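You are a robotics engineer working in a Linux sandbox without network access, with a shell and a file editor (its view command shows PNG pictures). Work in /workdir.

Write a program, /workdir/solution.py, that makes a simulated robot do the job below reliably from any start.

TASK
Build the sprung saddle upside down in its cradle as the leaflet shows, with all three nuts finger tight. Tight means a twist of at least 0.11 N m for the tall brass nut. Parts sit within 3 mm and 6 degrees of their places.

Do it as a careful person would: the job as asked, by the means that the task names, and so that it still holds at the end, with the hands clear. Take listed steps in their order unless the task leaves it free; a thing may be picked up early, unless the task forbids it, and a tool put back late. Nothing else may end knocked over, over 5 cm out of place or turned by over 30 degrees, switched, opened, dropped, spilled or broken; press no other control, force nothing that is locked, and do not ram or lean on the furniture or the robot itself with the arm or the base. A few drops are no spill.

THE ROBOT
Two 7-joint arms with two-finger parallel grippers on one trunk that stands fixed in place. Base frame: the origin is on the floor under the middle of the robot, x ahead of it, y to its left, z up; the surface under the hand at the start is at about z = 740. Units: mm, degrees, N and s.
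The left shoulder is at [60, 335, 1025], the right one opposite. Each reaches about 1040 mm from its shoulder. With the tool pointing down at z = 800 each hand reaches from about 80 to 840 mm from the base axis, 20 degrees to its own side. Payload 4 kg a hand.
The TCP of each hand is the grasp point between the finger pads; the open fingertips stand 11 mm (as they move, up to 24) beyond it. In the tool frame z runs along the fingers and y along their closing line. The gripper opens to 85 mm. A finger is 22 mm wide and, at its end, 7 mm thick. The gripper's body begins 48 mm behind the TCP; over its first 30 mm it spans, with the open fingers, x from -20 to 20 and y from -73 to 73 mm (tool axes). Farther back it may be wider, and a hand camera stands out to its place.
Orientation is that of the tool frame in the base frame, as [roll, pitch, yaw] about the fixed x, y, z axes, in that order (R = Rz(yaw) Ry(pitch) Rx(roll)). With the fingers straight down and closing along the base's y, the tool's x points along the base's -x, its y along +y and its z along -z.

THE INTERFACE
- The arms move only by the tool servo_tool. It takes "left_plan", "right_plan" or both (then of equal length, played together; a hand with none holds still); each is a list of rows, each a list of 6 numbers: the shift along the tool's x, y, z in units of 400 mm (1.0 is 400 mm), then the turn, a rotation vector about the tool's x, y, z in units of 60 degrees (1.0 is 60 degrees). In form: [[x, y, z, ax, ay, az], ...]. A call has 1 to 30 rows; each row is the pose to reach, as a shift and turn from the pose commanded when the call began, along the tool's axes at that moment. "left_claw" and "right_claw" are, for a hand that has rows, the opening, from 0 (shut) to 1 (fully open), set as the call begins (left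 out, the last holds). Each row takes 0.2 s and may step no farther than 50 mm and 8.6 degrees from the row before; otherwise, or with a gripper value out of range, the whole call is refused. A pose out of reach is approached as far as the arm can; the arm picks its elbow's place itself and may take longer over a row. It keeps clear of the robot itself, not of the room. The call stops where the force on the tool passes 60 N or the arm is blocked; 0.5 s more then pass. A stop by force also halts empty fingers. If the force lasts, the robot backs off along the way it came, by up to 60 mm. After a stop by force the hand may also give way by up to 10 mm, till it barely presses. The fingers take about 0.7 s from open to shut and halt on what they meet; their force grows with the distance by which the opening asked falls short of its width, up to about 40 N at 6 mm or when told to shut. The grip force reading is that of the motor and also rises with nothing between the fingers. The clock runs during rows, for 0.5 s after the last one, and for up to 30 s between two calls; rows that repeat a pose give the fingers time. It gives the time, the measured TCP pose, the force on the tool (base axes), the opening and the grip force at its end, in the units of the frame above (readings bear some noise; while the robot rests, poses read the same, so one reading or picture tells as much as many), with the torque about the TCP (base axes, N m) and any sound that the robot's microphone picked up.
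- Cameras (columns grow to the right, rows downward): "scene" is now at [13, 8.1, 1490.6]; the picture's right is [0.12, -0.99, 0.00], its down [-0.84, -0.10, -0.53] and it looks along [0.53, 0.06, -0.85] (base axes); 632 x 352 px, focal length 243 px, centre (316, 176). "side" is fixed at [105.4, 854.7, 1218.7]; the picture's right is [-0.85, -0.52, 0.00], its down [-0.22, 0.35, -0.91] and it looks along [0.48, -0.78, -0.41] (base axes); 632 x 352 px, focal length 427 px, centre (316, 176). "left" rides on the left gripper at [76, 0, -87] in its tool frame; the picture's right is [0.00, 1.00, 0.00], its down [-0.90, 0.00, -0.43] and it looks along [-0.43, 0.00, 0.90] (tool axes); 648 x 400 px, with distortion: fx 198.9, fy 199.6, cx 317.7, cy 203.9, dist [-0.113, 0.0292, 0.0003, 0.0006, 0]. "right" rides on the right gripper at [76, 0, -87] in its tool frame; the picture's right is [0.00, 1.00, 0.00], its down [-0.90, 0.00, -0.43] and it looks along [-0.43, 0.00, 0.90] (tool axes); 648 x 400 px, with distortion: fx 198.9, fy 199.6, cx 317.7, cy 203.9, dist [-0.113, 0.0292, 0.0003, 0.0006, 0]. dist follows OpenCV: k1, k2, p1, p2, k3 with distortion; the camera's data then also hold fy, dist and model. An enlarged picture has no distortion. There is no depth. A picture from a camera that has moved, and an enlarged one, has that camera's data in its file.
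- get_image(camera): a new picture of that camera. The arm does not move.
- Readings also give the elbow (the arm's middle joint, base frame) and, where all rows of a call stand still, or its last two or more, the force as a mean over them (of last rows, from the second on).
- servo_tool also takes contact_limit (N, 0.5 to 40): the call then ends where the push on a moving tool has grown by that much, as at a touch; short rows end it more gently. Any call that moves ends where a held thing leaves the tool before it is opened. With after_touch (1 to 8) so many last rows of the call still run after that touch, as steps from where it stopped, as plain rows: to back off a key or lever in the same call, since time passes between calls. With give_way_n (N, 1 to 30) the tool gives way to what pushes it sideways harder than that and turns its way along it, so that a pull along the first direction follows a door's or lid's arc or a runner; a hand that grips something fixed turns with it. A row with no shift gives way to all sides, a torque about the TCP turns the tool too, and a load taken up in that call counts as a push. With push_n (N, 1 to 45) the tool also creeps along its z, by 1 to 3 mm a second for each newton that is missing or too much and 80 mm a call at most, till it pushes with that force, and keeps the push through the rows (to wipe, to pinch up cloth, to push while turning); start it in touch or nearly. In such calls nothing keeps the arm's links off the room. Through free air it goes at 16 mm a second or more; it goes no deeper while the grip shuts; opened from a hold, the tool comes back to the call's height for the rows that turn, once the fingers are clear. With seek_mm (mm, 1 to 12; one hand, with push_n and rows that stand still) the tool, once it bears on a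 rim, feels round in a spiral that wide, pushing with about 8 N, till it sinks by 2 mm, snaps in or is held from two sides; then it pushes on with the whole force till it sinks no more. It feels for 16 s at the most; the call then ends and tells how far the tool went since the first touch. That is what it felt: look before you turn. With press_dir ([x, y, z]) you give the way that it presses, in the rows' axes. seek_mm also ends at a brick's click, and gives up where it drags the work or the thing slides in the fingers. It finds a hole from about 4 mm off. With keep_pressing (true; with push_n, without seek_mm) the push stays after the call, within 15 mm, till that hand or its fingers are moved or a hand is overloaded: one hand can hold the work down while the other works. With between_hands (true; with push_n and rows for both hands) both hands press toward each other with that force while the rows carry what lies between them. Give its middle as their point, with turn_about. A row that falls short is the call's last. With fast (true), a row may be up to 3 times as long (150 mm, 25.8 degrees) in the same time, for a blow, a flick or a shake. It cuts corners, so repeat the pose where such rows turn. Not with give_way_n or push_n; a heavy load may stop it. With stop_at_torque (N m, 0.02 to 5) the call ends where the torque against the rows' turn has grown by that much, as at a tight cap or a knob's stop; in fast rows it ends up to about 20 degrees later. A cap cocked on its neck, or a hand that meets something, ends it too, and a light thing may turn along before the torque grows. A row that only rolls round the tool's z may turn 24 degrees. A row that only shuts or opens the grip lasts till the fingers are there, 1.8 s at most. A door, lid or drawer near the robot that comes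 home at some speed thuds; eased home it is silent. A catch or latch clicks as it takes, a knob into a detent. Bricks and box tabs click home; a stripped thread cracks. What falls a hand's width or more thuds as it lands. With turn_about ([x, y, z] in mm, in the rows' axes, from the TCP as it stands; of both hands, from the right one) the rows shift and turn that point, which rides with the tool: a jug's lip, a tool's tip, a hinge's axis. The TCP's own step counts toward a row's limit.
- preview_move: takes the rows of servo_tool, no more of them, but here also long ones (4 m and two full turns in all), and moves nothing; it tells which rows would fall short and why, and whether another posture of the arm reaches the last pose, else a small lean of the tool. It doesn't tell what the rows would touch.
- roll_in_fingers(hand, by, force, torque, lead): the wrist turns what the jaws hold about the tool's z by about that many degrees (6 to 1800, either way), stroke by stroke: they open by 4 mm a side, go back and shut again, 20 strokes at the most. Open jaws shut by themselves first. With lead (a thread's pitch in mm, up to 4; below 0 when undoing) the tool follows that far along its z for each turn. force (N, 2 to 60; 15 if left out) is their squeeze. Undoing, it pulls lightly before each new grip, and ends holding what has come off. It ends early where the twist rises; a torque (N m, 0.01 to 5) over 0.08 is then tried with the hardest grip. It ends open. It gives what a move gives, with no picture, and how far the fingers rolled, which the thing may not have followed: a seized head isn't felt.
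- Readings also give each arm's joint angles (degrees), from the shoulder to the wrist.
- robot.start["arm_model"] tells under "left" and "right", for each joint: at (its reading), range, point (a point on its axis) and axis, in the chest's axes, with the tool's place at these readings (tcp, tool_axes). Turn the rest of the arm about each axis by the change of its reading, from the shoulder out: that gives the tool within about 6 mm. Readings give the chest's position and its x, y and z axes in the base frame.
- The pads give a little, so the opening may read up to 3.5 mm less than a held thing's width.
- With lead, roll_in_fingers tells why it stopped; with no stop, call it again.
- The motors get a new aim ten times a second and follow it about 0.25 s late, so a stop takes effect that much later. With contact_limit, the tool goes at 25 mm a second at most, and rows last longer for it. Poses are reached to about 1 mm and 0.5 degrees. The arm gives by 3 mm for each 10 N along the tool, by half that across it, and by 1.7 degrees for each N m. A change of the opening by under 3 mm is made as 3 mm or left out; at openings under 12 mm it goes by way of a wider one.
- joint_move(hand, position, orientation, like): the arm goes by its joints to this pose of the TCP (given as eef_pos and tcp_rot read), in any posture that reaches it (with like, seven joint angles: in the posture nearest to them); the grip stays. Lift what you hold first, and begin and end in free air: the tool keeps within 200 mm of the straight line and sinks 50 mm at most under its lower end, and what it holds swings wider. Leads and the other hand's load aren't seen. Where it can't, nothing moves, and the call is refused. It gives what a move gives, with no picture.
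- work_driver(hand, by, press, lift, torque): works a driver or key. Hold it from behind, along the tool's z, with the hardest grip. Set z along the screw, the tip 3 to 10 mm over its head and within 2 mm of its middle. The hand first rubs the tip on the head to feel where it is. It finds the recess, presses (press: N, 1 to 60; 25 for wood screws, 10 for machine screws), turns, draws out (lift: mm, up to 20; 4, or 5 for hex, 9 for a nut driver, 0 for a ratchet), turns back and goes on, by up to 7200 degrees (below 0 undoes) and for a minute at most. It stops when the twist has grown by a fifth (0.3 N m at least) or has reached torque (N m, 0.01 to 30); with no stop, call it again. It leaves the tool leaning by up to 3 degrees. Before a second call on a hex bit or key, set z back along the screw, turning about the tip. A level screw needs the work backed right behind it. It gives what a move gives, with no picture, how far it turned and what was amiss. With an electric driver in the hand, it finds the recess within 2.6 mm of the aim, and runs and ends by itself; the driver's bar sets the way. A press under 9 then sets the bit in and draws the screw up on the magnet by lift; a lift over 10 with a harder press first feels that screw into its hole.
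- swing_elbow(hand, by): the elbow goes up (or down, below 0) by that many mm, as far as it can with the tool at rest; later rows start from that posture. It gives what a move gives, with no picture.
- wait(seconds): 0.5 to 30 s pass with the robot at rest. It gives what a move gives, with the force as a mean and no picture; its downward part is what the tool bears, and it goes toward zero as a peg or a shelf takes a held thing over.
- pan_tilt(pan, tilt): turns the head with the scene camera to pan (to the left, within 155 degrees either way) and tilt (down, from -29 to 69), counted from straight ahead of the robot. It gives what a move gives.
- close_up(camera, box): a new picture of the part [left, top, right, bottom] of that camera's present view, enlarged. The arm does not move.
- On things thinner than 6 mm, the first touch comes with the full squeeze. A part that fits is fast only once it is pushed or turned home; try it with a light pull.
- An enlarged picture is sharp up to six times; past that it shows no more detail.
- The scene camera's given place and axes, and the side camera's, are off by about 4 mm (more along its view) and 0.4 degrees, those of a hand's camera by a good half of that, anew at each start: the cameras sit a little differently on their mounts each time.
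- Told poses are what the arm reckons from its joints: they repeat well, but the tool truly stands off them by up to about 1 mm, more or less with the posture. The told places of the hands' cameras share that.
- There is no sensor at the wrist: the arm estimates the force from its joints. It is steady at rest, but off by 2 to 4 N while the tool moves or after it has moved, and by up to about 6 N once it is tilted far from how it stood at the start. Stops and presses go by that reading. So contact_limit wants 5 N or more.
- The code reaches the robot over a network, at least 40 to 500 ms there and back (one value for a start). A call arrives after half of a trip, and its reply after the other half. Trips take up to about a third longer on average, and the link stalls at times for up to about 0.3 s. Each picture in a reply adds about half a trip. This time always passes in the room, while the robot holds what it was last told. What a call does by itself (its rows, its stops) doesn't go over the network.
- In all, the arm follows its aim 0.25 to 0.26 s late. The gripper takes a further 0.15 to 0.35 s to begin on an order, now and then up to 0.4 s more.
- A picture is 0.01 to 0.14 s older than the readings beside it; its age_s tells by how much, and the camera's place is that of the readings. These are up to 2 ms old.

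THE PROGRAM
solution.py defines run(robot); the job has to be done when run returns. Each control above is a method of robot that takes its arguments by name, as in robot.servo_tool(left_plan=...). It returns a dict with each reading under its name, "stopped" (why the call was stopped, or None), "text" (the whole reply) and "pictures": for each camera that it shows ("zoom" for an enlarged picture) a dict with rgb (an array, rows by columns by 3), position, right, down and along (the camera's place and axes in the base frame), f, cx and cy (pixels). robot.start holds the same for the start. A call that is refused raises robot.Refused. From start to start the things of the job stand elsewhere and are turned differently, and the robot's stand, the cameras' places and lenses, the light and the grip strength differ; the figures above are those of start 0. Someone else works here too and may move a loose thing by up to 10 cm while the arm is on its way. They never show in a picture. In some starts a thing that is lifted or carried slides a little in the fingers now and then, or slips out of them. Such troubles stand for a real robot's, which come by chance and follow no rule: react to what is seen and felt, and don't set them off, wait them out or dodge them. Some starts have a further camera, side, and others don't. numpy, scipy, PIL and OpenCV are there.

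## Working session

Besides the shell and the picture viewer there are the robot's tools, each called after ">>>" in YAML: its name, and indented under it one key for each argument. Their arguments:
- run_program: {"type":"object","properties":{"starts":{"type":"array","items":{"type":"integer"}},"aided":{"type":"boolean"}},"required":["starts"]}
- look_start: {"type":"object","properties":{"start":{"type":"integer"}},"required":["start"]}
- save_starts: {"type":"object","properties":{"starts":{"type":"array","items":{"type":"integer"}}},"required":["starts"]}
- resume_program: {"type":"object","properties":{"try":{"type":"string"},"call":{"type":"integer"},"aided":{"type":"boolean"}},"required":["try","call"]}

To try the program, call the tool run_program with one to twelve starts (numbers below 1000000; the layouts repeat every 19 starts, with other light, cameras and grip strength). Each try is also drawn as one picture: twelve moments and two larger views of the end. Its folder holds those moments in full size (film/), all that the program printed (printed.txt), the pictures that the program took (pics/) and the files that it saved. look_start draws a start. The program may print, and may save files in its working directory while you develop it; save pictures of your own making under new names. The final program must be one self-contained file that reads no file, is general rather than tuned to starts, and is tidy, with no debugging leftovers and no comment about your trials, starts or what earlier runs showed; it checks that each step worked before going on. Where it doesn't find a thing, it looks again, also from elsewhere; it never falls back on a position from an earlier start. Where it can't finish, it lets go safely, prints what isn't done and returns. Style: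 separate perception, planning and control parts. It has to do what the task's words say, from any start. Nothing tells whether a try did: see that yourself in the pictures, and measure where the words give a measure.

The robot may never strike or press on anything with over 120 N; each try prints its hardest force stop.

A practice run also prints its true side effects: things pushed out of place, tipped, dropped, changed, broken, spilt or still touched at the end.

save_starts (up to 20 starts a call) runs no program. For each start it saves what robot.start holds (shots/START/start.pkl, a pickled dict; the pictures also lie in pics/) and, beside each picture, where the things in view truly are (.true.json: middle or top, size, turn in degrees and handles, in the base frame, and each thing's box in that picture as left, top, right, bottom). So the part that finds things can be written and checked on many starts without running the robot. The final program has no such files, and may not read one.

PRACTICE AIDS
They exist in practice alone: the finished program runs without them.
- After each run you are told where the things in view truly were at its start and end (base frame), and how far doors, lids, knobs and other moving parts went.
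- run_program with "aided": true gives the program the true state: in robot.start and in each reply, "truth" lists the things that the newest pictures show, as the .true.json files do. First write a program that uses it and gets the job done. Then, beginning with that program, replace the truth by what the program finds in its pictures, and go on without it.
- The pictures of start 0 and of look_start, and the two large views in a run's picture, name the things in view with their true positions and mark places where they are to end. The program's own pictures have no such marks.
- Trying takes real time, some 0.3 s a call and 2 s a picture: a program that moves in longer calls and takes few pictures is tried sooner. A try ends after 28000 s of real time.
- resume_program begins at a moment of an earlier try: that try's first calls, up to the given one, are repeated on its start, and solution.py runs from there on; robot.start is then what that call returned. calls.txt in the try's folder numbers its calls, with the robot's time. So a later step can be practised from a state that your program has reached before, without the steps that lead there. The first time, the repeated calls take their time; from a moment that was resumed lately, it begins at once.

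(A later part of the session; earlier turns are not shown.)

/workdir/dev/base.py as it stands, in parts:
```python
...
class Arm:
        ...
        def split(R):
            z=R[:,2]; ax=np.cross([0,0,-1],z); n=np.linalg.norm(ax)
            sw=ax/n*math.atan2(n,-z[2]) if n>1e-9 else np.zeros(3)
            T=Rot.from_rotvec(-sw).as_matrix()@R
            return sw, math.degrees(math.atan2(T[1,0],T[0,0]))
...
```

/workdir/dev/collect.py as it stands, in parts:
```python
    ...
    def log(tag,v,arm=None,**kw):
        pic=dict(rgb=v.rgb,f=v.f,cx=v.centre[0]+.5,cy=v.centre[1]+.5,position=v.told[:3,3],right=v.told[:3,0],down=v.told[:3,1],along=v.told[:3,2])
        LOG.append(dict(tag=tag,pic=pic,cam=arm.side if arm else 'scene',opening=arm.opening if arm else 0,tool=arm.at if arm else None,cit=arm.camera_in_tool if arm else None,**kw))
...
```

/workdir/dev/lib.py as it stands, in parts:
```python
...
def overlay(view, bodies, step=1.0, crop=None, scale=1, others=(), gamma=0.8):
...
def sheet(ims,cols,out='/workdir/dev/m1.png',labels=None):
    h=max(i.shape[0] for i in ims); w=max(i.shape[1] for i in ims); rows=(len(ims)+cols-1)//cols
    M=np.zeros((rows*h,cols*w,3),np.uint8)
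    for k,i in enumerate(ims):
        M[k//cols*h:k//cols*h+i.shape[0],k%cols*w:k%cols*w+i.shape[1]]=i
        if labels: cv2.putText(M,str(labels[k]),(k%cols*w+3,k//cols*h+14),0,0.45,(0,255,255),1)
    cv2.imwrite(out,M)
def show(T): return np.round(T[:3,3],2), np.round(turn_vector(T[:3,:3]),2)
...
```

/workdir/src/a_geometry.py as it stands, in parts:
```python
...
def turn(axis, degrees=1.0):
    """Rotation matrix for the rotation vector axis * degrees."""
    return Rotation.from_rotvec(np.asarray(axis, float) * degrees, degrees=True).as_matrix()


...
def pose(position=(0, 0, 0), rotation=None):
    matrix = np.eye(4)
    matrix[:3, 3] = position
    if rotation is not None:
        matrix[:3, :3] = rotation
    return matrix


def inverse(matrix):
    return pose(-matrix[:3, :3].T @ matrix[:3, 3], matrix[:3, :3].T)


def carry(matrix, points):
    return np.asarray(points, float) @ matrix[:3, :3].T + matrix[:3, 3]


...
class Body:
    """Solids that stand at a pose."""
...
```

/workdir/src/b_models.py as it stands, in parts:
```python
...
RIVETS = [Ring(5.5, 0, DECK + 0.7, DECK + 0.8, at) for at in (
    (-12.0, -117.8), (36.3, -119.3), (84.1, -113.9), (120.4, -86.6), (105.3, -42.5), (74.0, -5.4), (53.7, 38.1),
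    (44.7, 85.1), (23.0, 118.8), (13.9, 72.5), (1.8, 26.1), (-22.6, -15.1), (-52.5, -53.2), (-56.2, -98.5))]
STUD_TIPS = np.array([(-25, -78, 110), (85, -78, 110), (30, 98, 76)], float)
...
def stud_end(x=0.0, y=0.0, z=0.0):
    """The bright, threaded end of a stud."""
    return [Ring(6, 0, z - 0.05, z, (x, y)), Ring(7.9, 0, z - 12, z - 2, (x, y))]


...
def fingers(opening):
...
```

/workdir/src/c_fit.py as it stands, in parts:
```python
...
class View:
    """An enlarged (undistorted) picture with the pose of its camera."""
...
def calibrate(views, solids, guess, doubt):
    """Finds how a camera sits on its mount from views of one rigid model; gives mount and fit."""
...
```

>>> run_program:
  starts: [19,20,22,23,24,25,26,29,31,35]
  aided: true

```text
start 19: the program ran to its end; ended at 109 s after 75 calls; force stops 0; side effects: none; picture: runs/007_start19/film.png
truly, at the start (base frame, mm): black spring seat middle [625.0, -115.0, 765.0], turned -90.0 degrees; orange buffer middle [388.0, 57.0, 767.0], turned -4.0 degrees; chrome coil spring middle [362.0, -105.0, 769.0], turned 72.0 degrees; silver spring cap middle [625.0, -190.0, 764.0], turned -90.0 degrees; black spring seat middle [555.0, -115.0, 765.0], turned -90.0 degrees; orange buffer middle [400.0, -167.0, 767.0], turned 150.0 degrees; chrome coil spring middle [443.0, -380.0, 763.0], turned 80.0 degrees; silver spring cap middle [555.0, -190.0, 764.0], turned -90.0 degrees; white nose bush middle [640.0, -364.0, 751.0], turned -25.0 degrees; black rail frame middle [500.0, 340.0, 780.0], turned 0.0 degrees; red reflector bracket middle [505.0, 480.0, 778.0], turned -90.0 degrees; tall brass nut middle [649.0, -298.0, 754.0], turned 105.0 degrees; tall brass nut middle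 [496.0, -86.0, 754.0], turned -149.0 degrees; tall brass nut middle [484.0, -235.0, 754.0], turned -132.0 degrees; brown saddle top middle [555.0, 95.0, 803.0], turned -90.0 degrees; saddle job board middle [525.0, 95.0, 768.0], turned -90.0 degrees
truly, at the end (base frame, mm): black spring seat middle [625.0, -115.0, 765.0], turned -90.0 degrees; orange buffer middle [388.0, 57.0, 767.0], turned -4.0 degrees; chrome coil spring middle [362.0, -105.0, 769.0], turned 72.0 degrees; silver spring cap middle [625.0, -190.0, 764.0], turned -90.0 degrees; black spring seat middle [555.0, -115.0, 765.0], turned -90.0 degrees; orange buffer middle [400.0, -167.0, 767.0], turned 150.0 degrees; chrome coil spring middle [443.0, -380.0, 763.0], turned 80.0 degrees; silver spring cap middle [555.0, -190.0, 764.0], turned -90.0 degrees; white nose bush middle [640.0, -364.0, 751.0], turned -25.0 degrees; black rail frame middle [500.0, 340.0, 780.0], turned 0.0 degrees; red reflector bracket middle [505.0, 480.0, 778.0], turned -90.0 degrees; tall brass nut middle [649.0, -298.0, 754.0], turned 105.0 degrees; tall brass nut middle [496.0, -86.0, 754.0], turned -149.0 degrees; tall brass nut middle [484.0, -235.0, 754.0], turned -132.0 degrees; brown saddle top middle [555.0, 95.0, 803.0], turned -90.0 degrees
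!! right stopped in row 14 (right hand): the arm was blocked (forearm on something outside); the commanded pose is now the measured one [-60.43 -10.78   9.5 ] [ -0.16  -0.16 -36.1 ] [-63.1   1.2 -21.3 101.    0.4  78.2 -32.1] [488.11   0.    79.79 -58.11]
!! right None [-5.29  0.06 -1.54] [-0.3  -0.    0.43] [ 22.7  60.  -59.4  42.8  48.4  93.6  80.7] [685.72   0.    85.82  99.85]

start 20: the program ran to its end; ended at 123 s after 77 calls; force stops 0; side effects: none; picture: runs/007_start20/film.png
truly, at the start (base frame, mm): black spring seat middle [525.0, -115.0, 765.0], turned -90.0 degrees; orange buffer middle [243.0, -257.0, 758.0], turned -93.0 degrees; chrome coil spring middle [280.0, -71.0, 772.0], turned -10.0 degrees; silver spring cap middle [525.0, -190.0, 764.0], turned -90.0 degrees; black spring seat middle [455.0, -115.0, 765.0], turned -90.0 degrees; orange buffer middle [425.0, -359.0, 758.0], turned -2.0 degrees; chrome coil spring middle [320.0, -268.0, 772.0], turned -146.0 degrees; silver spring cap middle [455.0, -190.0, 764.0], turned -90.0 degrees; white nose bush middle [563.0, -314.0, 760.0], turned 60.0 degrees; black rail frame middle [400.0, 340.0, 780.0], turned 0.0 degrees; red reflector bracket middle [405.0, 480.0, 778.0], turned -90.0 degrees; tall brass nut middle [584.0, -192.0, 749.0], turned -143.0 degrees; tall brass nut middle [628.0, -141.0, 745.0], turned 44.0 degrees; tall brass nut middle [460.0, -256.0, 754.0], turned 59.0 degrees; brown saddle top middle [455.0, 95.0, 803.0], turned -90.0 degrees; saddle job board middle [425.0, 95.0, 768.0], turned -90.0 degrees
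truly, at the end (base frame, mm): black spring seat middle [525.0, -115.0, 765.0], turned -90.0 degrees; orange buffer middle [243.0, -257.0, 758.0], turned -93.0 degrees; chrome coil spring middle [280.0, -71.0, 772.0], turned -10.0 degrees; silver spring cap middle [525.0, -190.0, 764.0], turned -90.0 degrees; black spring seat middle [455.0, -115.0, 765.0], turned -90.0 degrees; orange buffer middle [425.0, -359.0, 758.0], turned -2.0 degrees; chrome coil spring middle [320.0, -268.0, 772.0], turned -146.0 degrees; silver spring cap middle [455.0, -190.0, 764.0], turned -90.0 degrees; white nose bush middle [563.0, -314.0, 760.0], turned 60.0 degrees; black rail frame middle [400.0, 340.0, 780.0], turned 0.0 degrees; red reflector bracket middle [405.0, 480.0, 778.0], turned -90.0 degrees; tall brass nut middle [584.0, -192.0, 749.0], turned -143.0 degrees; tall brass nut middle [628.0, -141.0, 745.0], turned 44.0 degrees; tall brass nut middle [460.0, -256.0, 754.0], turned 59.0 degrees; brown saddle top middle [455.0, 95.0, 803.0], turned -90.0 degrees
!! right None [-32.21 -11.9   -0.1 ] [ 0.28  5.49 -3.8 ] [-75.6   0.9 -33.4  99.8   5.4  77.  -65.1] [488.11   0.    79.79 -58.11]
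!! right None [-34.44 -10.95 -68.47] [-5.55  1.64  3.45] [ 11.2  48.5 -71.3  65.2  45.3  87.7  71.9] [617.95   0.    74.21  99.84]

start 22: the program ran to its end; ended at 128 s after 76 calls; force stops 0; side effects: none; picture: runs/007_start22/film.png
truly, at the start (base frame, mm): black spring seat middle [575.0, -115.0, 765.0], turned -90.0 degrees; orange buffer middle [673.0, -171.0, 758.0], turned -73.0 degrees; chrome coil spring middle [477.0, -271.0, 772.0], turned 174.0 degrees; silver spring cap middle [575.0, -190.0, 764.0], turned -90.0 degrees; black spring seat middle [505.0, -115.0, 765.0], turned -90.0 degrees; orange buffer middle [368.0, 216.0, 767.0], turned 50.0 degrees; chrome coil spring middle [623.0, -256.0, 772.0], turned -97.0 degrees; silver spring cap middle [505.0, -190.0, 764.0], turned -90.0 degrees; white nose bush middle [296.0, -94.0, 751.0], turned 144.0 degrees; black rail frame middle [450.0, 340.0, 780.0], turned 0.0 degrees; red reflector bracket middle [455.0, 480.0, 778.0], turned -90.0 degrees; tall brass nut middle [316.0, -284.0, 749.0], turned 166.0 degrees; tall brass nut middle [622.0, -89.0, 754.0], turned 68.0 degrees; tall brass nut middle [289.0, -251.0, 745.0], turned 86.0 degrees; brown saddle top middle [505.0, 95.0, 803.0], turned -90.0 degrees; saddle job board middle [475.0, 95.0, 768.0], turned -90.0 degrees
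truly, at the end (base frame, mm): black spring seat middle [575.0, -115.0, 765.0], turned -90.0 degrees; orange buffer middle [673.0, -171.0, 758.0], turned -73.0 degrees; chrome coil spring middle [477.0, -271.0, 772.0], turned 174.0 degrees; silver spring cap middle [575.0, -190.0, 764.0], turned -90.0 degrees; black spring seat middle [505.0, -115.0, 765.0], turned -90.0 degrees; orange buffer middle [368.0, 216.0, 767.0], turned 50.0 degrees; chrome coil spring middle [623.0, -256.0, 772.0], turned -97.0 degrees; silver spring cap middle [505.0, -190.0, 764.0], turned -90.0 degrees; white nose bush middle [296.0, -94.0, 751.0], turned 144.0 degrees; black rail frame middle [450.0, 340.0, 780.0], turned 0.0 degrees; red reflector bracket middle [455.0, 480.0, 778.0], turned -90.0 degrees; tall brass nut middle [316.0, -284.0, 749.0], turned 166.0 degrees; tall brass nut middle [622.0, -89.0, 754.0], turned 68.0 degrees; tall brass nut middle [289.0, -251.0, 745.0], turned 86.0 degrees
!! right stopped in row 15 (right hand): the arm was blocked (forearm on something outside); the commanded pose is now the measured one [-45.43 -10.5   -0.4 ] [  0.06  -0.22 -23.5 ] [-64.4   1.6 -20.   98.8   0.3  79.9 -42.1] [488.11   0.    79.79 -58.11]

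start 23: the program ran to its end; ended at 142 s after 75 calls; force stops 0; side effects: none; picture: runs/007_start23/film.png
truly, at the start (base frame, mm): black spring seat middle [575.0, -115.0, 765.0], turned -90.0 degrees; orange buffer middle [619.0, -247.0, 767.0], turned -140.0 degrees; chrome coil spring middle [357.0, -66.0, 772.0], turned 51.0 degrees; silver spring cap middle [575.0, -190.0, 764.0], turned -90.0 degrees; black spring seat middle [505.0, -115.0, 765.0], turned -90.0 degrees; orange buffer middle [413.0, -127.0, 767.0], turned 45.0 degrees; chrome coil spring middle [439.0, -350.0, 763.0], turned 21.0 degrees; silver spring cap middle [505.0, -190.0, 764.0], turned -90.0 degrees; white nose bush middle [357.0, -6.0, 760.0], turned -129.0 degrees; black rail frame middle [450.0, 340.0, 780.0], turned 0.0 degrees; red reflector bracket middle [455.0, 480.0, 778.0], turned -90.0 degrees; tall brass nut middle [766.0, -187.0, 745.0], turned -100.0 degrees; tall brass nut middle [427.0, -216.0, 754.0], turned -144.0 degrees; tall brass nut middle [368.0, -152.0, 754.0], turned -99.0 degrees; brown saddle top middle [505.0, 95.0, 803.0], turned -90.0 degrees; saddle job board middle [475.0, 95.0, 768.0], turned -90.0 degrees
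truly, at the end (base frame, mm): black spring seat middle [575.0, -115.0, 765.0], turned -90.0 degrees; orange buffer middle [619.0, -247.0, 767.0], turned -140.0 degrees; chrome coil spring middle [357.0, -66.0, 772.0], turned 51.0 degrees; silver spring cap middle [575.0, -190.0, 764.0], turned -90.0 degrees; black spring seat middle [505.0, -115.0, 765.0], turned -90.0 degrees; orange buffer middle [413.0, -127.0, 767.0], turned 45.0 degrees; chrome coil spring middle [439.0, -350.0, 763.0], turned 21.0 degrees; silver spring cap middle [505.0, -190.0, 764.0], turned -90.0 degrees; white nose bush middle [357.0, -6.0, 760.0], turned -129.0 degrees; black rail frame middle [450.0, 340.0, 780.0], turned 0.0 degrees; red reflector bracket middle [455.0, 480.0, 778.0], turned -90.0 degrees; tall brass nut middle [766.0, -187.0, 745.0], turned -100.0 degrees; tall brass nut middle [427.0, -216.0, 754.0], turned -144.0 degrees; tall brass nut middle [368.0, -152.0, 754.0], turned -99.0 degrees; brown saddle top middle [505.0, 95.0, 803.0], turned -90.0 degrees; saddle job board middle [475.0, 95.0, 768.0], turned -90.0 degrees
!! right stopped in row 15 (right hand): the arm was blocked; the commanded pose is now the measured one [-41.82  -9.36   0.8 ] [ -0.04   0.73 -26.4 ] [-74.8   1.7 -30.8  99.    1.5  79.2 -39.9] [488.11   0.    79.79 -58.11]
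!! right None [-3.33  1.52 -6.67] [-0.4   0.2   0.26] [ 19.5  57.9 -67.4  54.7  51.4  92.   73.9] [650.82   0.    79.17  99.82]

start 24: the program ran to its end; ended at 113 s after 74 calls; force stops 0; side effects: none; picture: runs/007_start24/film.png
truly, at the start (base frame, mm): black spring seat middle [525.0, -265.0, 765.0], turned -90.0 degrees; orange buffer middle [348.0, -497.0, 751.0], turned 168.0 degrees; chrome coil spring middle [352.0, -340.0, 772.0], turned -56.0 degrees; silver spring cap middle [525.0, -340.0, 764.0], turned -90.0 degrees; black spring seat middle [455.0, -265.0, 765.0], turned -90.0 degrees; orange buffer middle [277.0, -236.0, 767.0], turned 16.0 degrees; chrome coil spring middle [588.0, -431.0, 769.0], turned 42.0 degrees; silver spring cap middle [455.0, -340.0, 764.0], turned -90.0 degrees; white nose bush middle [495.0, -553.0, 751.0], turned -87.0 degrees; black rail frame middle [400.0, 190.0, 780.0], turned 0.0 degrees; red reflector bracket middle [405.0, 330.0, 778.0], turned -90.0 degrees; tall brass nut middle [402.0, -498.0, 745.0], turned 10.0 degrees; tall brass nut middle [288.0, -166.0, 754.0], turned -165.0 degrees; tall brass nut middle [446.0, -433.0, 754.0], turned -128.0 degrees; saddle leaflet middle [746.0, -82.0, 873.0], turned -86.0 degrees; brown saddle top middle [455.0, -55.0, 803.0], turned -90.0 degrees
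truly, at the end (base frame, mm): black spring seat middle [525.0, -265.0, 765.0], turned -90.0 degrees; orange buffer middle [348.0, -497.0, 751.0], turned 168.0 degrees; chrome coil spring middle [352.0, -340.0, 772.0], turned -56.0 degrees; silver spring cap middle [525.0, -340.0, 764.0], turned -90.0 degrees; black spring seat middle [455.0, -265.0, 765.0], turned -90.0 degrees; orange buffer middle [277.0, -236.0, 767.0], turned 16.0 degrees; chrome coil spring middle [588.0, -431.0, 769.0], turned 42.0 degrees; silver spring cap middle [455.0, -340.0, 764.0], turned -90.0 degrees; white nose bush middle [495.0, -553.0, 751.0], turned -87.0 degrees; black rail frame middle [400.0, 190.0, 780.0], turned 0.0 degrees; red reflector bracket middle [405.0, 330.0, 778.0], turned -90.0 degrees; tall brass nut middle [402.0, -498.0, 745.0], turned 10.0 degrees; tall brass nut middle [288.0, -166.0, 754.0], turned -165.0 degrees; tall brass nut middle [446.0, -433.0, 754.0], turned -128.0 degrees; brown saddle top middle [455.0, -55.0, 803.0], turned -90.0 degrees

start 25: the program ran to its end; ended at 132 s after 75 calls; force stops 0; side effects: none; picture: runs/007_start25/film.png
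truly, at the start (base frame, mm): black spring seat middle [575.0, -215.0, 765.0], turned -90.0 degrees; orange buffer middle [529.0, -472.0, 758.0], turned -173.0 degrees; chrome coil spring middle [645.0, -388.0, 768.0], turned -165.0 degrees; silver spring cap middle [575.0, -290.0, 764.0], turned -90.0 degrees; black spring seat middle [505.0, -215.0, 765.0], turned -90.0 degrees; orange buffer middle [373.0, 13.0, 767.0], turned -163.0 degrees; chrome coil spring middle [320.0, -406.0, 769.0], turned -82.0 degrees; silver spring cap middle [505.0, -290.0, 764.0], turned -90.0 degrees; white nose bush middle [422.0, -467.0, 751.0], turned -131.0 degrees; black rail frame middle [450.0, 240.0, 780.0], turned 0.0 degrees; red reflector bracket middle [455.0, 380.0, 778.0], turned -90.0 degrees; tall brass nut middle [307.0, -191.0, 747.0], turned -86.0 degrees; tall brass nut middle [352.0, -323.0, 754.0], turned 45.0 degrees; tall brass nut middle [426.0, -177.0, 754.0], turned 96.0 degrees; brown saddle top middle [505.0, -5.0, 803.0], turned -90.0 degrees; saddle job board middle [475.0, -5.0, 768.0], turned -90.0 degrees
truly, at the end (base frame, mm): black spring seat middle [575.0, -215.0, 765.0], turned -90.0 degrees; orange buffer middle [529.0, -472.0, 758.0], turned -173.0 degrees; chrome coil spring middle [645.0, -388.0, 768.0], turned -165.0 degrees; silver spring cap middle [575.0, -290.0, 764.0], turned -90.0 degrees; black spring seat middle [505.0, -215.0, 765.0], turned -90.0 degrees; orange buffer middle [373.0, 13.0, 767.0], turned -163.0 degrees; chrome coil spring middle [320.0, -406.0, 769.0], turned -82.0 degrees; silver spring cap middle [505.0, -290.0, 764.0], turned -90.0 degrees; white nose bush middle [422.0, -467.0, 751.0], turned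 -131.0 degrees; black rail frame middle [450.0, 240.0, 780.0], turned 0.0 degrees; red reflector bracket middle [455.0, 380.0, 778.0], turned -90.0 degrees; tall brass nut middle [307.0, -191.0, 747.0], turned -86.0 degrees; tall brass nut middle [352.0, -323.0, 754.0], turned 45.0 degrees; tall brass nut middle [426.0, -177.0, 754.0], turned 96.0 degrees; brown saddle top middle [505.0, -5.0, 803.0], turned -90.0 degrees; saddle job board middle [475.0, -5.0, 768.0], turned -90.0 degrees

start 26: the program ran to its end; ended at 117 s after 76 calls; force stops 0; side effects: none; picture: runs/007_start26/film.png
truly, at the start (base frame, mm): black spring seat middle [575.0, -165.0, 765.0], turned -90.0 degrees; orange buffer middle [300.0, 77.0, 751.0], turned -95.0 degrees; chrome coil spring middle [311.0, -81.0, 769.0], turned -144.0 degrees; silver spring cap middle [575.0, -240.0, 764.0], turned -90.0 degrees; black spring seat middle [505.0, -165.0, 765.0], turned -90.0 degrees; orange buffer middle [416.0, -352.0, 767.0], turned -85.0 degrees; chrome coil spring middle [555.0, -303.0, 772.0], turned -100.0 degrees; silver spring cap middle [505.0, -240.0, 764.0], turned -90.0 degrees; white nose bush middle [662.0, -401.0, 751.0], turned -172.0 degrees; black rail frame middle [450.0, 290.0, 780.0], turned 0.0 degrees; red reflector bracket middle [455.0, 430.0, 778.0], turned -90.0 degrees; tall brass nut middle [615.0, -310.0, 754.0], turned 160.0 degrees; tall brass nut middle [297.0, -187.0, 745.0], turned 53.0 degrees; tall brass nut middle [433.0, -423.0, 745.0], turned -137.0 degrees; brown saddle top middle [505.0, 45.0, 803.0], turned -90.0 degrees; saddle job board middle [475.0, 45.0, 768.0], turned -90.0 degrees
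truly, at the end (base frame, mm): black spring seat middle [575.0, -165.0, 765.0], turned -90.0 degrees; orange buffer middle [300.0, 77.0, 751.0], turned -95.0 degrees; chrome coil spring middle [311.0, -81.0, 769.0], turned -144.0 degrees; silver spring cap middle [575.0, -240.0, 764.0], turned -90.0 degrees; black spring seat middle [505.0, -165.0, 765.0], turned -90.0 degrees; orange buffer middle [416.0, -352.0, 767.0], turned -85.0 degrees; chrome coil spring middle [555.0, -303.0, 772.0], turned -100.0 degrees; silver spring cap middle [505.0, -240.0, 764.0], turned -90.0 degrees; white nose bush middle [662.0, -401.0, 751.0], turned -172.0 degrees; black rail frame middle [450.0, 290.0, 780.0], turned 0.0 degrees; red reflector bracket middle [455.0, 430.0, 778.0], turned -90.0 degrees; tall brass nut middle [615.0, -310.0, 754.0], turned 160.0 degrees; tall brass nut middle [297.0, -187.0, 745.0], turned 53.0 degrees; tall brass nut middle [433.0, -423.0, 745.0], turned -137.0 degrees

start 29: the program ran to its end; ended at 115 s after 75 calls; force stops 0; side effects: none; picture: runs/007_start29/film.png
truly, at the start (base frame, mm): black spring seat middle [625.0, -165.0, 765.0], turned -90.0 degrees; orange buffer middle [349.0, -259.0, 758.0], turned -150.0 degrees; chrome coil spring middle [613.0, -421.0, 763.0], turned 66.0 degrees; silver spring cap middle [625.0, -240.0, 764.0], turned -90.0 degrees; black spring seat middle [555.0, -165.0, 765.0], turned -90.0 degrees; orange buffer middle [422.0, 21.0, 767.0], turned 17.0 degrees; chrome coil spring middle [353.0, -72.0, 763.0], turned 161.0 degrees; silver spring cap middle [555.0, -240.0, 764.0], turned -90.0 degrees; white nose bush middle [674.0, -331.0, 760.0], turned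 141.0 degrees; black rail frame middle [500.0, 290.0, 780.0], turned 0.0 degrees; red reflector bracket middle [505.0, 430.0, 778.0], turned -90.0 degrees; tall brass nut middle [492.0, -286.0, 754.0], turned 148.0 degrees; tall brass nut middle [429.0, -156.0, 754.0], turned 21.0 degrees; tall brass nut middle [689.0, -268.0, 747.0], turned 98.0 degrees; brown saddle top middle [555.0, 45.0, 803.0], turned -90.0 degrees; saddle job board middle [525.0, 45.0, 768.0], turned -90.0 degrees
truly, at the end (base frame, mm): black spring seat middle [625.0, -165.0, 765.0], turned -90.0 degrees; orange buffer middle [349.0, -259.0, 758.0], turned -150.0 degrees; chrome coil spring middle [613.0, -421.0, 763.0], turned 66.0 degrees; silver spring cap middle [625.0, -240.0, 764.0], turned -90.0 degrees; black spring seat middle [555.0, -165.0, 765.0], turned -90.0 degrees; orange buffer middle [422.0, 21.0, 767.0], turned 17.0 degrees; chrome coil spring middle [353.0, -72.0, 763.0], turned 161.0 degrees; silver spring cap middle [555.0, -240.0, 764.0], turned -90.0 degrees; white nose bush middle [674.0, -331.0, 760.0], turned 141.0 degrees; black rail frame middle [500.0, 290.0, 780.0], turned 0.0 degrees; red reflector bracket middle [505.0, 430.0, 778.0], turned -90.0 degrees; tall brass nut middle [492.0, -286.0, 754.0], turned 148.0 degrees; tall brass nut middle [429.0, -156.0, 754.0], turned 21.0 degrees; tall brass nut middle [689.0, -268.0, 747.0], turned 98.0 degrees; brown saddle top middle [555.0, 45.0, 803.0], turned -90.0 degrees; saddle leaflet middle [794.0, 42.0, 873.0], turned -90.0 degrees

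start 31: the program ran to its end; ended at 141 s after 76 calls; force stops 0; side effects: none; picture: runs/007_start31/film.png
truly, at the start (base frame, mm): black spring seat middle [575.0, -65.0, 765.0], turned -90.0 degrees; orange buffer middle [296.0, 80.0, 758.0], turned -126.0 degrees; chrome coil spring middle [307.0, -51.0, 768.0], turned 118.0 degrees; silver spring cap middle [575.0, -140.0, 764.0], turned -90.0 degrees; black spring seat middle [505.0, -65.0, 765.0], turned -90.0 degrees; orange buffer middle [363.0, 155.0, 767.0], turned -99.0 degrees; chrome coil spring middle [501.0, -308.0, 760.0], turned -166.0 degrees; silver spring cap middle [505.0, -140.0, 764.0], turned -90.0 degrees; white nose bush middle [333.0, -313.0, 751.0], turned 45.0 degrees; black rail frame middle [450.0, 390.0, 780.0], turned 0.0 degrees; red reflector bracket middle [455.0, 530.0, 778.0], turned -90.0 degrees; tall brass nut middle [399.0, -282.0, 747.0], turned -13.0 degrees; tall brass nut middle [624.0, -219.0, 754.0], turned -28.0 degrees; tall brass nut middle [458.0, -122.0, 754.0], turned -16.0 degrees; brown saddle top middle [505.0, 145.0, 803.0], turned -90.0 degrees; saddle job board middle [475.0, 145.0, 768.0], turned -90.0 degrees
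truly, at the end (base frame, mm): black spring seat middle [575.0, -65.0, 765.0], turned -90.0 degrees; orange buffer middle [296.0, 80.0, 758.0], turned -126.0 degrees; chrome coil spring middle [307.0, -51.0, 768.0], turned 118.0 degrees; silver spring cap middle [575.0, -140.0, 764.0], turned -90.0 degrees; black spring seat middle [505.0, -65.0, 765.0], turned -90.0 degrees; orange buffer middle [363.0, 155.0, 767.0], turned -99.0 degrees; chrome coil spring middle [501.0, -308.0, 760.0], turned -166.0 degrees; silver spring cap middle [505.0, -140.0, 764.0], turned -90.0 degrees; white nose bush middle [333.0, -313.0, 751.0], turned 45.0 degrees; black rail frame middle [450.0, 390.0, 780.0], turned 0.0 degrees; red reflector bracket middle [455.0, 530.0, 778.0], turned -90.0 degrees; tall brass nut middle [399.0, -282.0, 747.0], turned -13.0 degrees; tall brass nut middle [624.0, -219.0, 754.0], turned -28.0 degrees; tall brass nut middle [458.0, -122.0, 754.0], turned -16.0 degrees; brown saddle top middle [505.0, 145.0, 803.0], turned -90.0 degrees; saddle job board middle [475.0, 145.0, 768.0], turned -90.0 degrees
!! right stopped in row 15 (right hand): the arm was blocked (hand on something outside); the commanded pose is now the measured one [-97.25 -23.35  -1.6 ] [  1.95   2.32 -28.62] [-43.4  -1.7  -9.3 101.7   0.9  77.2 -47.5] [488.11   0.    79.79 -58.11]
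!! right None [ 1.91  0.31 -6.64] [-0.5   0.2  -0.05] [ 30.1  57.5 -53.3  44.   42.5  91.6  82. ] [683.35   0.    85.29  99.86]

start 35: the program ran to its end; ended at 130 s after 76 calls; force stops 0; side effects: none; picture: runs/007_start35/film.png
truly, at the start (base frame, mm): black spring seat middle [675.0, -165.0, 765.0], turned -90.0 degrees; orange buffer middle [410.0, -195.0, 758.0], turned 108.0 degrees; chrome coil spring middle [410.0, -284.0, 768.0], turned 170.0 degrees; silver spring cap middle [675.0, -240.0, 764.0], turned -90.0 degrees; black spring seat middle [605.0, -165.0, 765.0], turned -90.0 degrees; orange buffer middle [481.0, -319.0, 767.0], turned -102.0 degrees; chrome coil spring middle [745.0, -425.0, 763.0], turned 97.0 degrees; silver spring cap middle [605.0, -240.0, 764.0], turned -90.0 degrees; white nose bush middle [643.0, -315.0, 760.0], turned 18.0 degrees; black rail frame middle [550.0, 290.0, 780.0], turned 0.0 degrees; red reflector bracket middle [555.0, 430.0, 778.0], turned -90.0 degrees; tall brass nut middle [412.0, -98.0, 745.0], turned -127.0 degrees; tall brass nut middle [789.0, -239.0, 745.0], turned 29.0 degrees; tall brass nut middle [537.0, -115.0, 754.0], turned 76.0 degrees; brown saddle top middle [605.0, 45.0, 803.0], turned -90.0 degrees; saddle job board middle [575.0, 45.0, 768.0], turned -90.0 degrees
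truly, at the end (base frame, mm): black spring seat middle [675.0, -165.0, 765.0], turned -90.0 degrees; orange buffer middle [410.0, -195.0, 758.0], turned 108.0 degrees; chrome coil spring middle [410.0, -284.0, 768.0], turned 170.0 degrees; silver spring cap middle [675.0, -240.0, 764.0], turned -90.0 degrees; black spring seat middle [605.0, -165.0, 765.0], turned -90.0 degrees; orange buffer middle [481.0, -319.0, 767.0], turned -102.0 degrees; chrome coil spring middle [745.0, -425.0, 763.0], turned 97.0 degrees; silver spring cap middle [605.0, -240.0, 764.0], turned -90.0 degrees; white nose bush middle [643.0, -315.0, 760.0], turned 18.0 degrees; black rail frame middle [550.0, 290.0, 780.0], turned 0.0 degrees; red reflector bracket middle [555.0, 430.0, 778.0], turned -90.0 degrees; tall brass nut middle [412.0, -98.0, 745.0], turned -127.0 degrees; tall brass nut middle [537.0, -115.0, 754.0], turned 76.0 degrees; brown saddle top middle [605.0, 45.0, 803.0], turned -90.0 degrees; saddle job board middle [575.0, 45.0, 768.0], turned -90.0 degrees
```

```bash
cd /workdir/dev; cat > t1.py <<'E'
from lib import *
D=pickle.load(open('../runs/007_start31/log.pkl','rb'))
ims=[overlay(View(e['pic']),[]) for e in D['log'] if e['tag']=='head']
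for e in D['log']:
    if e['tag']=='fingers' and (e['cam']=='right' or e['opening']<30 or e['opening']>80):
        v=View(e['pic']); T=v.told@inverse(pose((75.75,0,-86.5),turn(Y,-25.47)@turn(Z,90)))
        ims.append(overlay(v,[Body(fingers(e['opening']),T)],step=2)); print(e['opening'],v.f)
sheet(ims,2)
E
python3 t1.py
```

```text
85.3 315.7
20.3 703.9
85.3 315.6
50.4 451.6
20.0 703.3
```

View /workdir/dev/m1.png

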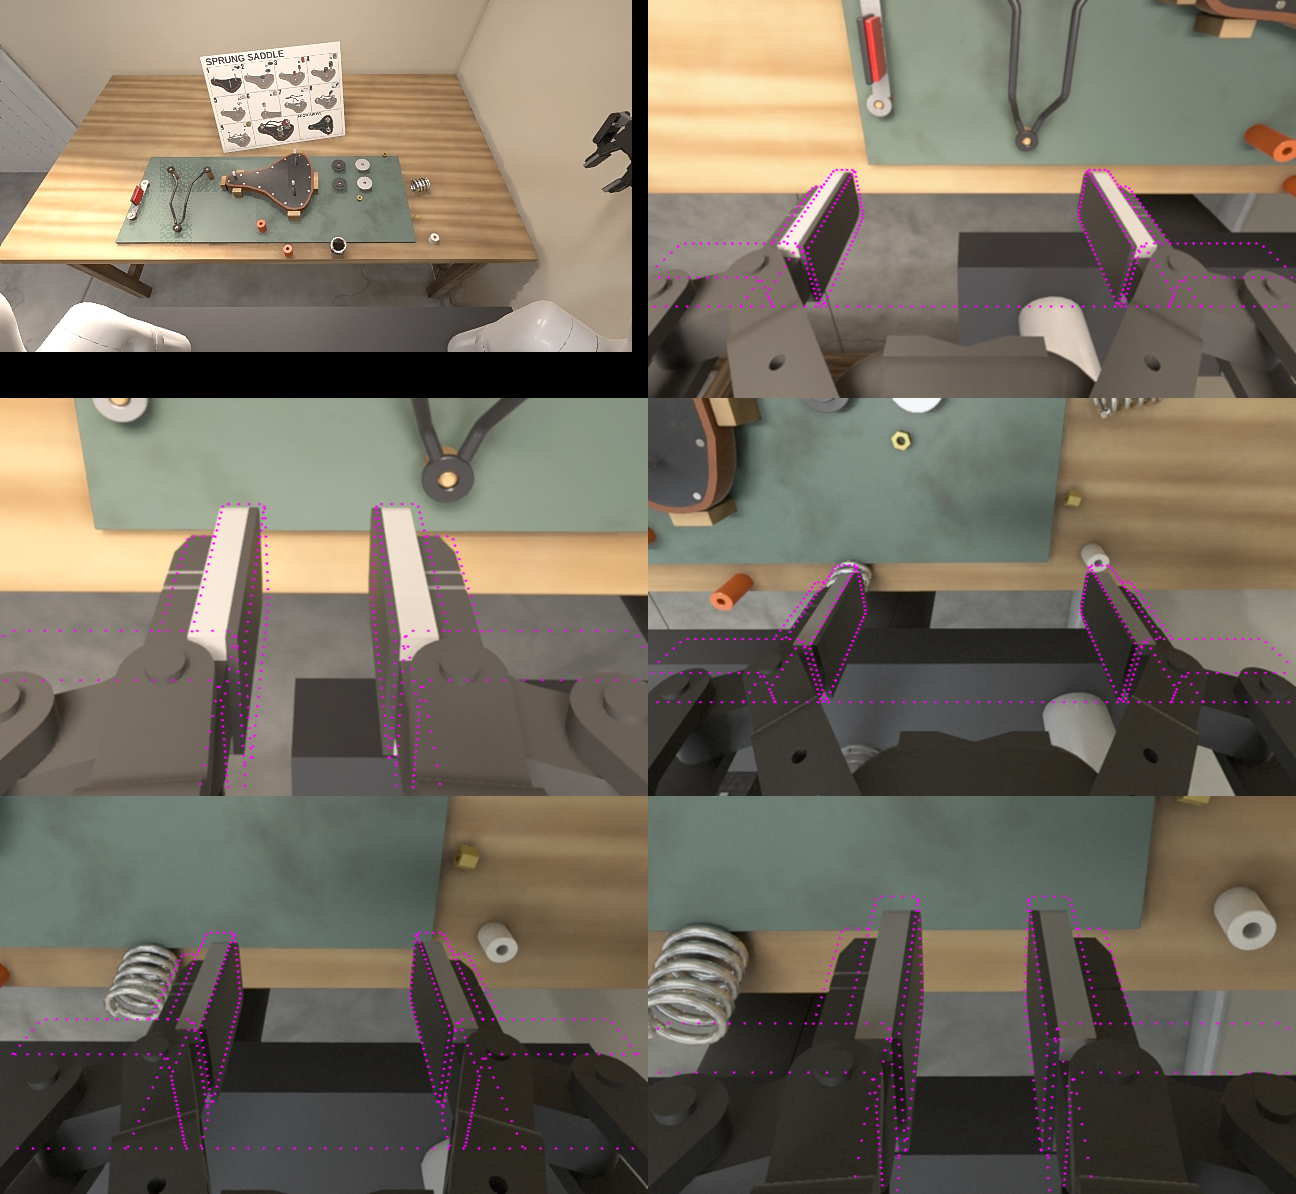

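```bash
cd /workdir/dev; cat >> lib.py <<'E'
def logs(pattern='00[67]_start*'):
    for f in sorted(glob.glob(f'/workdir/runs/{pattern}/log.pkl')):
        D=pickle.load(open(f,'rb')); D['name']=f.split('/')[-2]; yield D
CIT=pose((75.75,0,-86.5),turn(Y,-25.47)@turn(Z,90))
def handview(e,mount=None):
    v=View(e['pic'],mount); v.tool=v.told@inverse(CIT); v.screens=[Body(fingers(e['opening']+.5),v.tool)]; return v
E
cat > t1.py <<'E'
from lib import *
M={}
SM=RIVETS+[s for t in STUD_TIPS for s in stud_end(*t)]
for D in logs():
    for cam in ('left','right'):
        E=[e for e in D['log'] if e['tag']=='saddle' and e['cam']==cam]
        vs=[handview(e) for e in E]
        off=np.mean([v.tool[:3,3]-e['tool'][:3,3] for v,e in zip(vs,E)],0)
        m,f=calibrate(vs,SM,pose(D['B']),(3,3,1.5,.2,.2,1))
        print(D['name'],cam,len(vs),'mount',*show(m),'saddle',*show(inverse(pose(D['B']))@f.at),round(f.score,2),'off',off)
        M[D['name'],cam]=(m,f.at)
pickle.dump(M,open('mounts.pkl','wb'))
E
time python3 t1.py
```

```text
006_start21 left 3 mount [-0.22 -2.01  1.96] [ 0.12 -0.13  0.32] saddle [0.01 0.35 0.84] [ 0.1  -0.23 -0.26] 0.76 off [-1.22  0.28  0.77]
006_start21 right 3 mount [-0.32  0.84 -2.17] [ 0.23 -0.01  0.08] saddle [ 2.02  0.25 -0.37] [ 0.28 -0.23 -0.27] 0.8 off [ 0.03  0.02 -0.18]
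006_start28 left 3 mount [ 2.23 -0.62  1.57] [ 0.12 -0.07  0.38] saddle [ 0.26 -1.23 -0.16] [ 0.07 -0.1  -0.33] 0.77 off [-0.01 -0.94  0.74]
006_start28 right 3 mount [ 0.26  0.49 -2.04] [-0.12 -0.09  0.36] saddle [ 0.38  0.42 -0.75] [ 0.19 -0.04 -0.51] 0.82 off [0.08 0.02 0.26]
007_start19 left 3 mount [-0.59 -2.    2.4 ] [-0.28 -0.22  0.76] saddle [ 0.49  0.17 -0.27] [ 0.35 -0.07 -1.11] 0.77 off [-0.14 -0.92  0.83]
007_start19 right 3 mount [ 0.79 -0.23  1.7 ] [ 0.04 -0.12  0.01] saddle [ 0.12  0.62 -0.7 ] [ 0.19 -0.08 -0.05] 0.77 off [-0.07 -0.01  0.06]
007_start20 left 3 mount [-0.48 -5.03 12.74] [-0.16 -0.11 -0.08] saddle [  1.12  -0.71 -10.68] [0.21 0.12 0.11] 0.57 off [1.33 0.38 0.76]
007_start20 right 3 mount [-1.65  1.91 -0.83] [ 0.13 -0.01 -0.24] saddle [-0.01  1.17 -1.47] [ 0.33 -0.06 -0.06] 0.85 off [-0.08  0.1  -0.08]
007_start22 left 3 mount [ 1.66  1.04 -3.04] [ 0.03 -0.    0.04] saddle [-0.29  0.72 -0.78] [ 0.02 -0.23 -0.  ] 0.78 off [-0.91  0.83  0.76]
007_start22 right 3 mount [ 1.92  2.52 -3.54] [-0.07  0.07 -0.1 ] saddle [-0.87 -0.43  5.14] [ 0.1  -0.12  0.09] 0.59 off [-0.06 -0.29 -0.09]
007_start23 left 3 mount [ 2.47 -0.41 -4.12] [-0.23 -0.16  0.65] saddle [-0.24  1.3   0.07] [ 0.3  -0.16 -0.77] 0.78 off [-0.91  0.17  0.55]
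007_start23 right 3 mount [ -0.01   3.29 -15.5 ] [-0.    0.26  0.11] saddle [-2.24  0.67 11.9 ] [ 0.21 -0.22  0.22] 0.6 off [ 0.04 -0.04  0.19]
007_start24 left 3 mount [-0.36  0.65  1.4 ] [-0.19 -0.16  0.2 ] saddle [ 0.25 -1.4  -1.38] [ 0.08 -0.12 -0.35] 0.75 off [-0.41 -1.17  0.69]
007_start24 right 3 mount [0.61 0.31 0.14] [-0.08  0.14  0.13] saddle [ 0.    0.15 -0.73] [ 0.09 -0.07 -0.16] 0.78 off [-0.13 -0.35  0.04]
007_start25 left 3 mount [ 0.86 -0.13  1.86] [-0.14 -0.08  0.4 ] saddle [-1.23 -0.15 -0.54] [ 0.11 -0.07 -0.36] 0.31 off [ 1.03 -0.57  0.72]
007_start25 right 3 mount [-2.07 -1.01 -1.36] [0.03 0.06 0.29] saddle [ 0.53  0.55 -0.94] [ 0.19 -0.12 -0.08] 0.81 off [ 0.05 -0.02  0.13]
007_start26 left 3 mount [ 0.03 -0.43  0.55] [ 0.22 -0.06  0.34] saddle [ 1.36 -0.31 -0.8 ] [ 0.15 -0.12 -0.45] 0.8 off [ 0.85 -0.68  0.76]
007_start26 right 3 mount [-1.18 -1.86  5.52] [-0.09  0.11 -0.02] saddle [ 1.34 -1.46 -4.93] [0.37 0.   0.24] 0.33 off [-0.06  0.17 -0.16]
007_start29 left 3 mount [ 0.73  0.27 -0.23] [ 0.33 -0.1  -0.01] saddle [ 1.09 -0.35 -1.59] [ 0.1  -0.08 -0.06] 0.81 off [ 0.8  -0.31  0.62]
007_start29 right 3 mount [ 0.55 -0.93  2.74] [ 0.08  0.31 -1.02] saddle [-0.34  0.18 -1.8 ] [ 0.14 -0.15  1.06] 0.77 off [-0.09 -0.16 -0.06]
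007_start31 left 3 mount [0.23 0.71 0.87] [ 0.05  0.17 -0.52] saddle [ 0.71 -1.79 -0.89] [ 0.12 -0.02  0.3 ] 0.81 off [ 0.91 -0.66  0.82]
007_start31 right 3 mount [-0.1  -1.1  -3.67] [ 0.01 -0.11  0.23] saddle [ 0.06  0.16 -0.24] [ 0.19 -0.1  -0.12] 0.84 off [-0.   -0.03 -0.11]
007_start35 left 3 mount [-0.64  0.75 -3.22] [-0.07 -0.12  0.41] saddle [-0.86 -0.06  0.99] [ 0.1  -0.08 -0.48] 0.8 off [-1.17 -0.5   0.58]
007_start35 right 3 mount [ 1.19 -1.32 -0.77] [ 0.29 -0.2   0.16] saddle [ 0.31  0.18 -0.29] [ 0.14 -0.04 -0.28] 0.82 off [ 0.07 -0.26  0.25]
real	0m6.161s
user	0m6.235s
sys	0m0.124s
```

```bash
cd /workdir/dev; cat > t2.py <<'E'
from lib import *
M=pickle.load(open('mounts.pkl','rb'))
ims=[]
for D in logs('007_start3*'):
  for e in D['log']:
    if e['tag']=='fingers' and 30<e['opening']<80:
        v=handview(e,M[D['name'],e['cam']][0]); v.screens=[]
        for s in (-1,1):
            ims.append(overlay(v,[],crop=(carry(v.tool,[3,s*28,3]),24),scale=330,gamma=.6))
sheet(ims,4)
E
python3 t2.py
```

```text
(no output)
```

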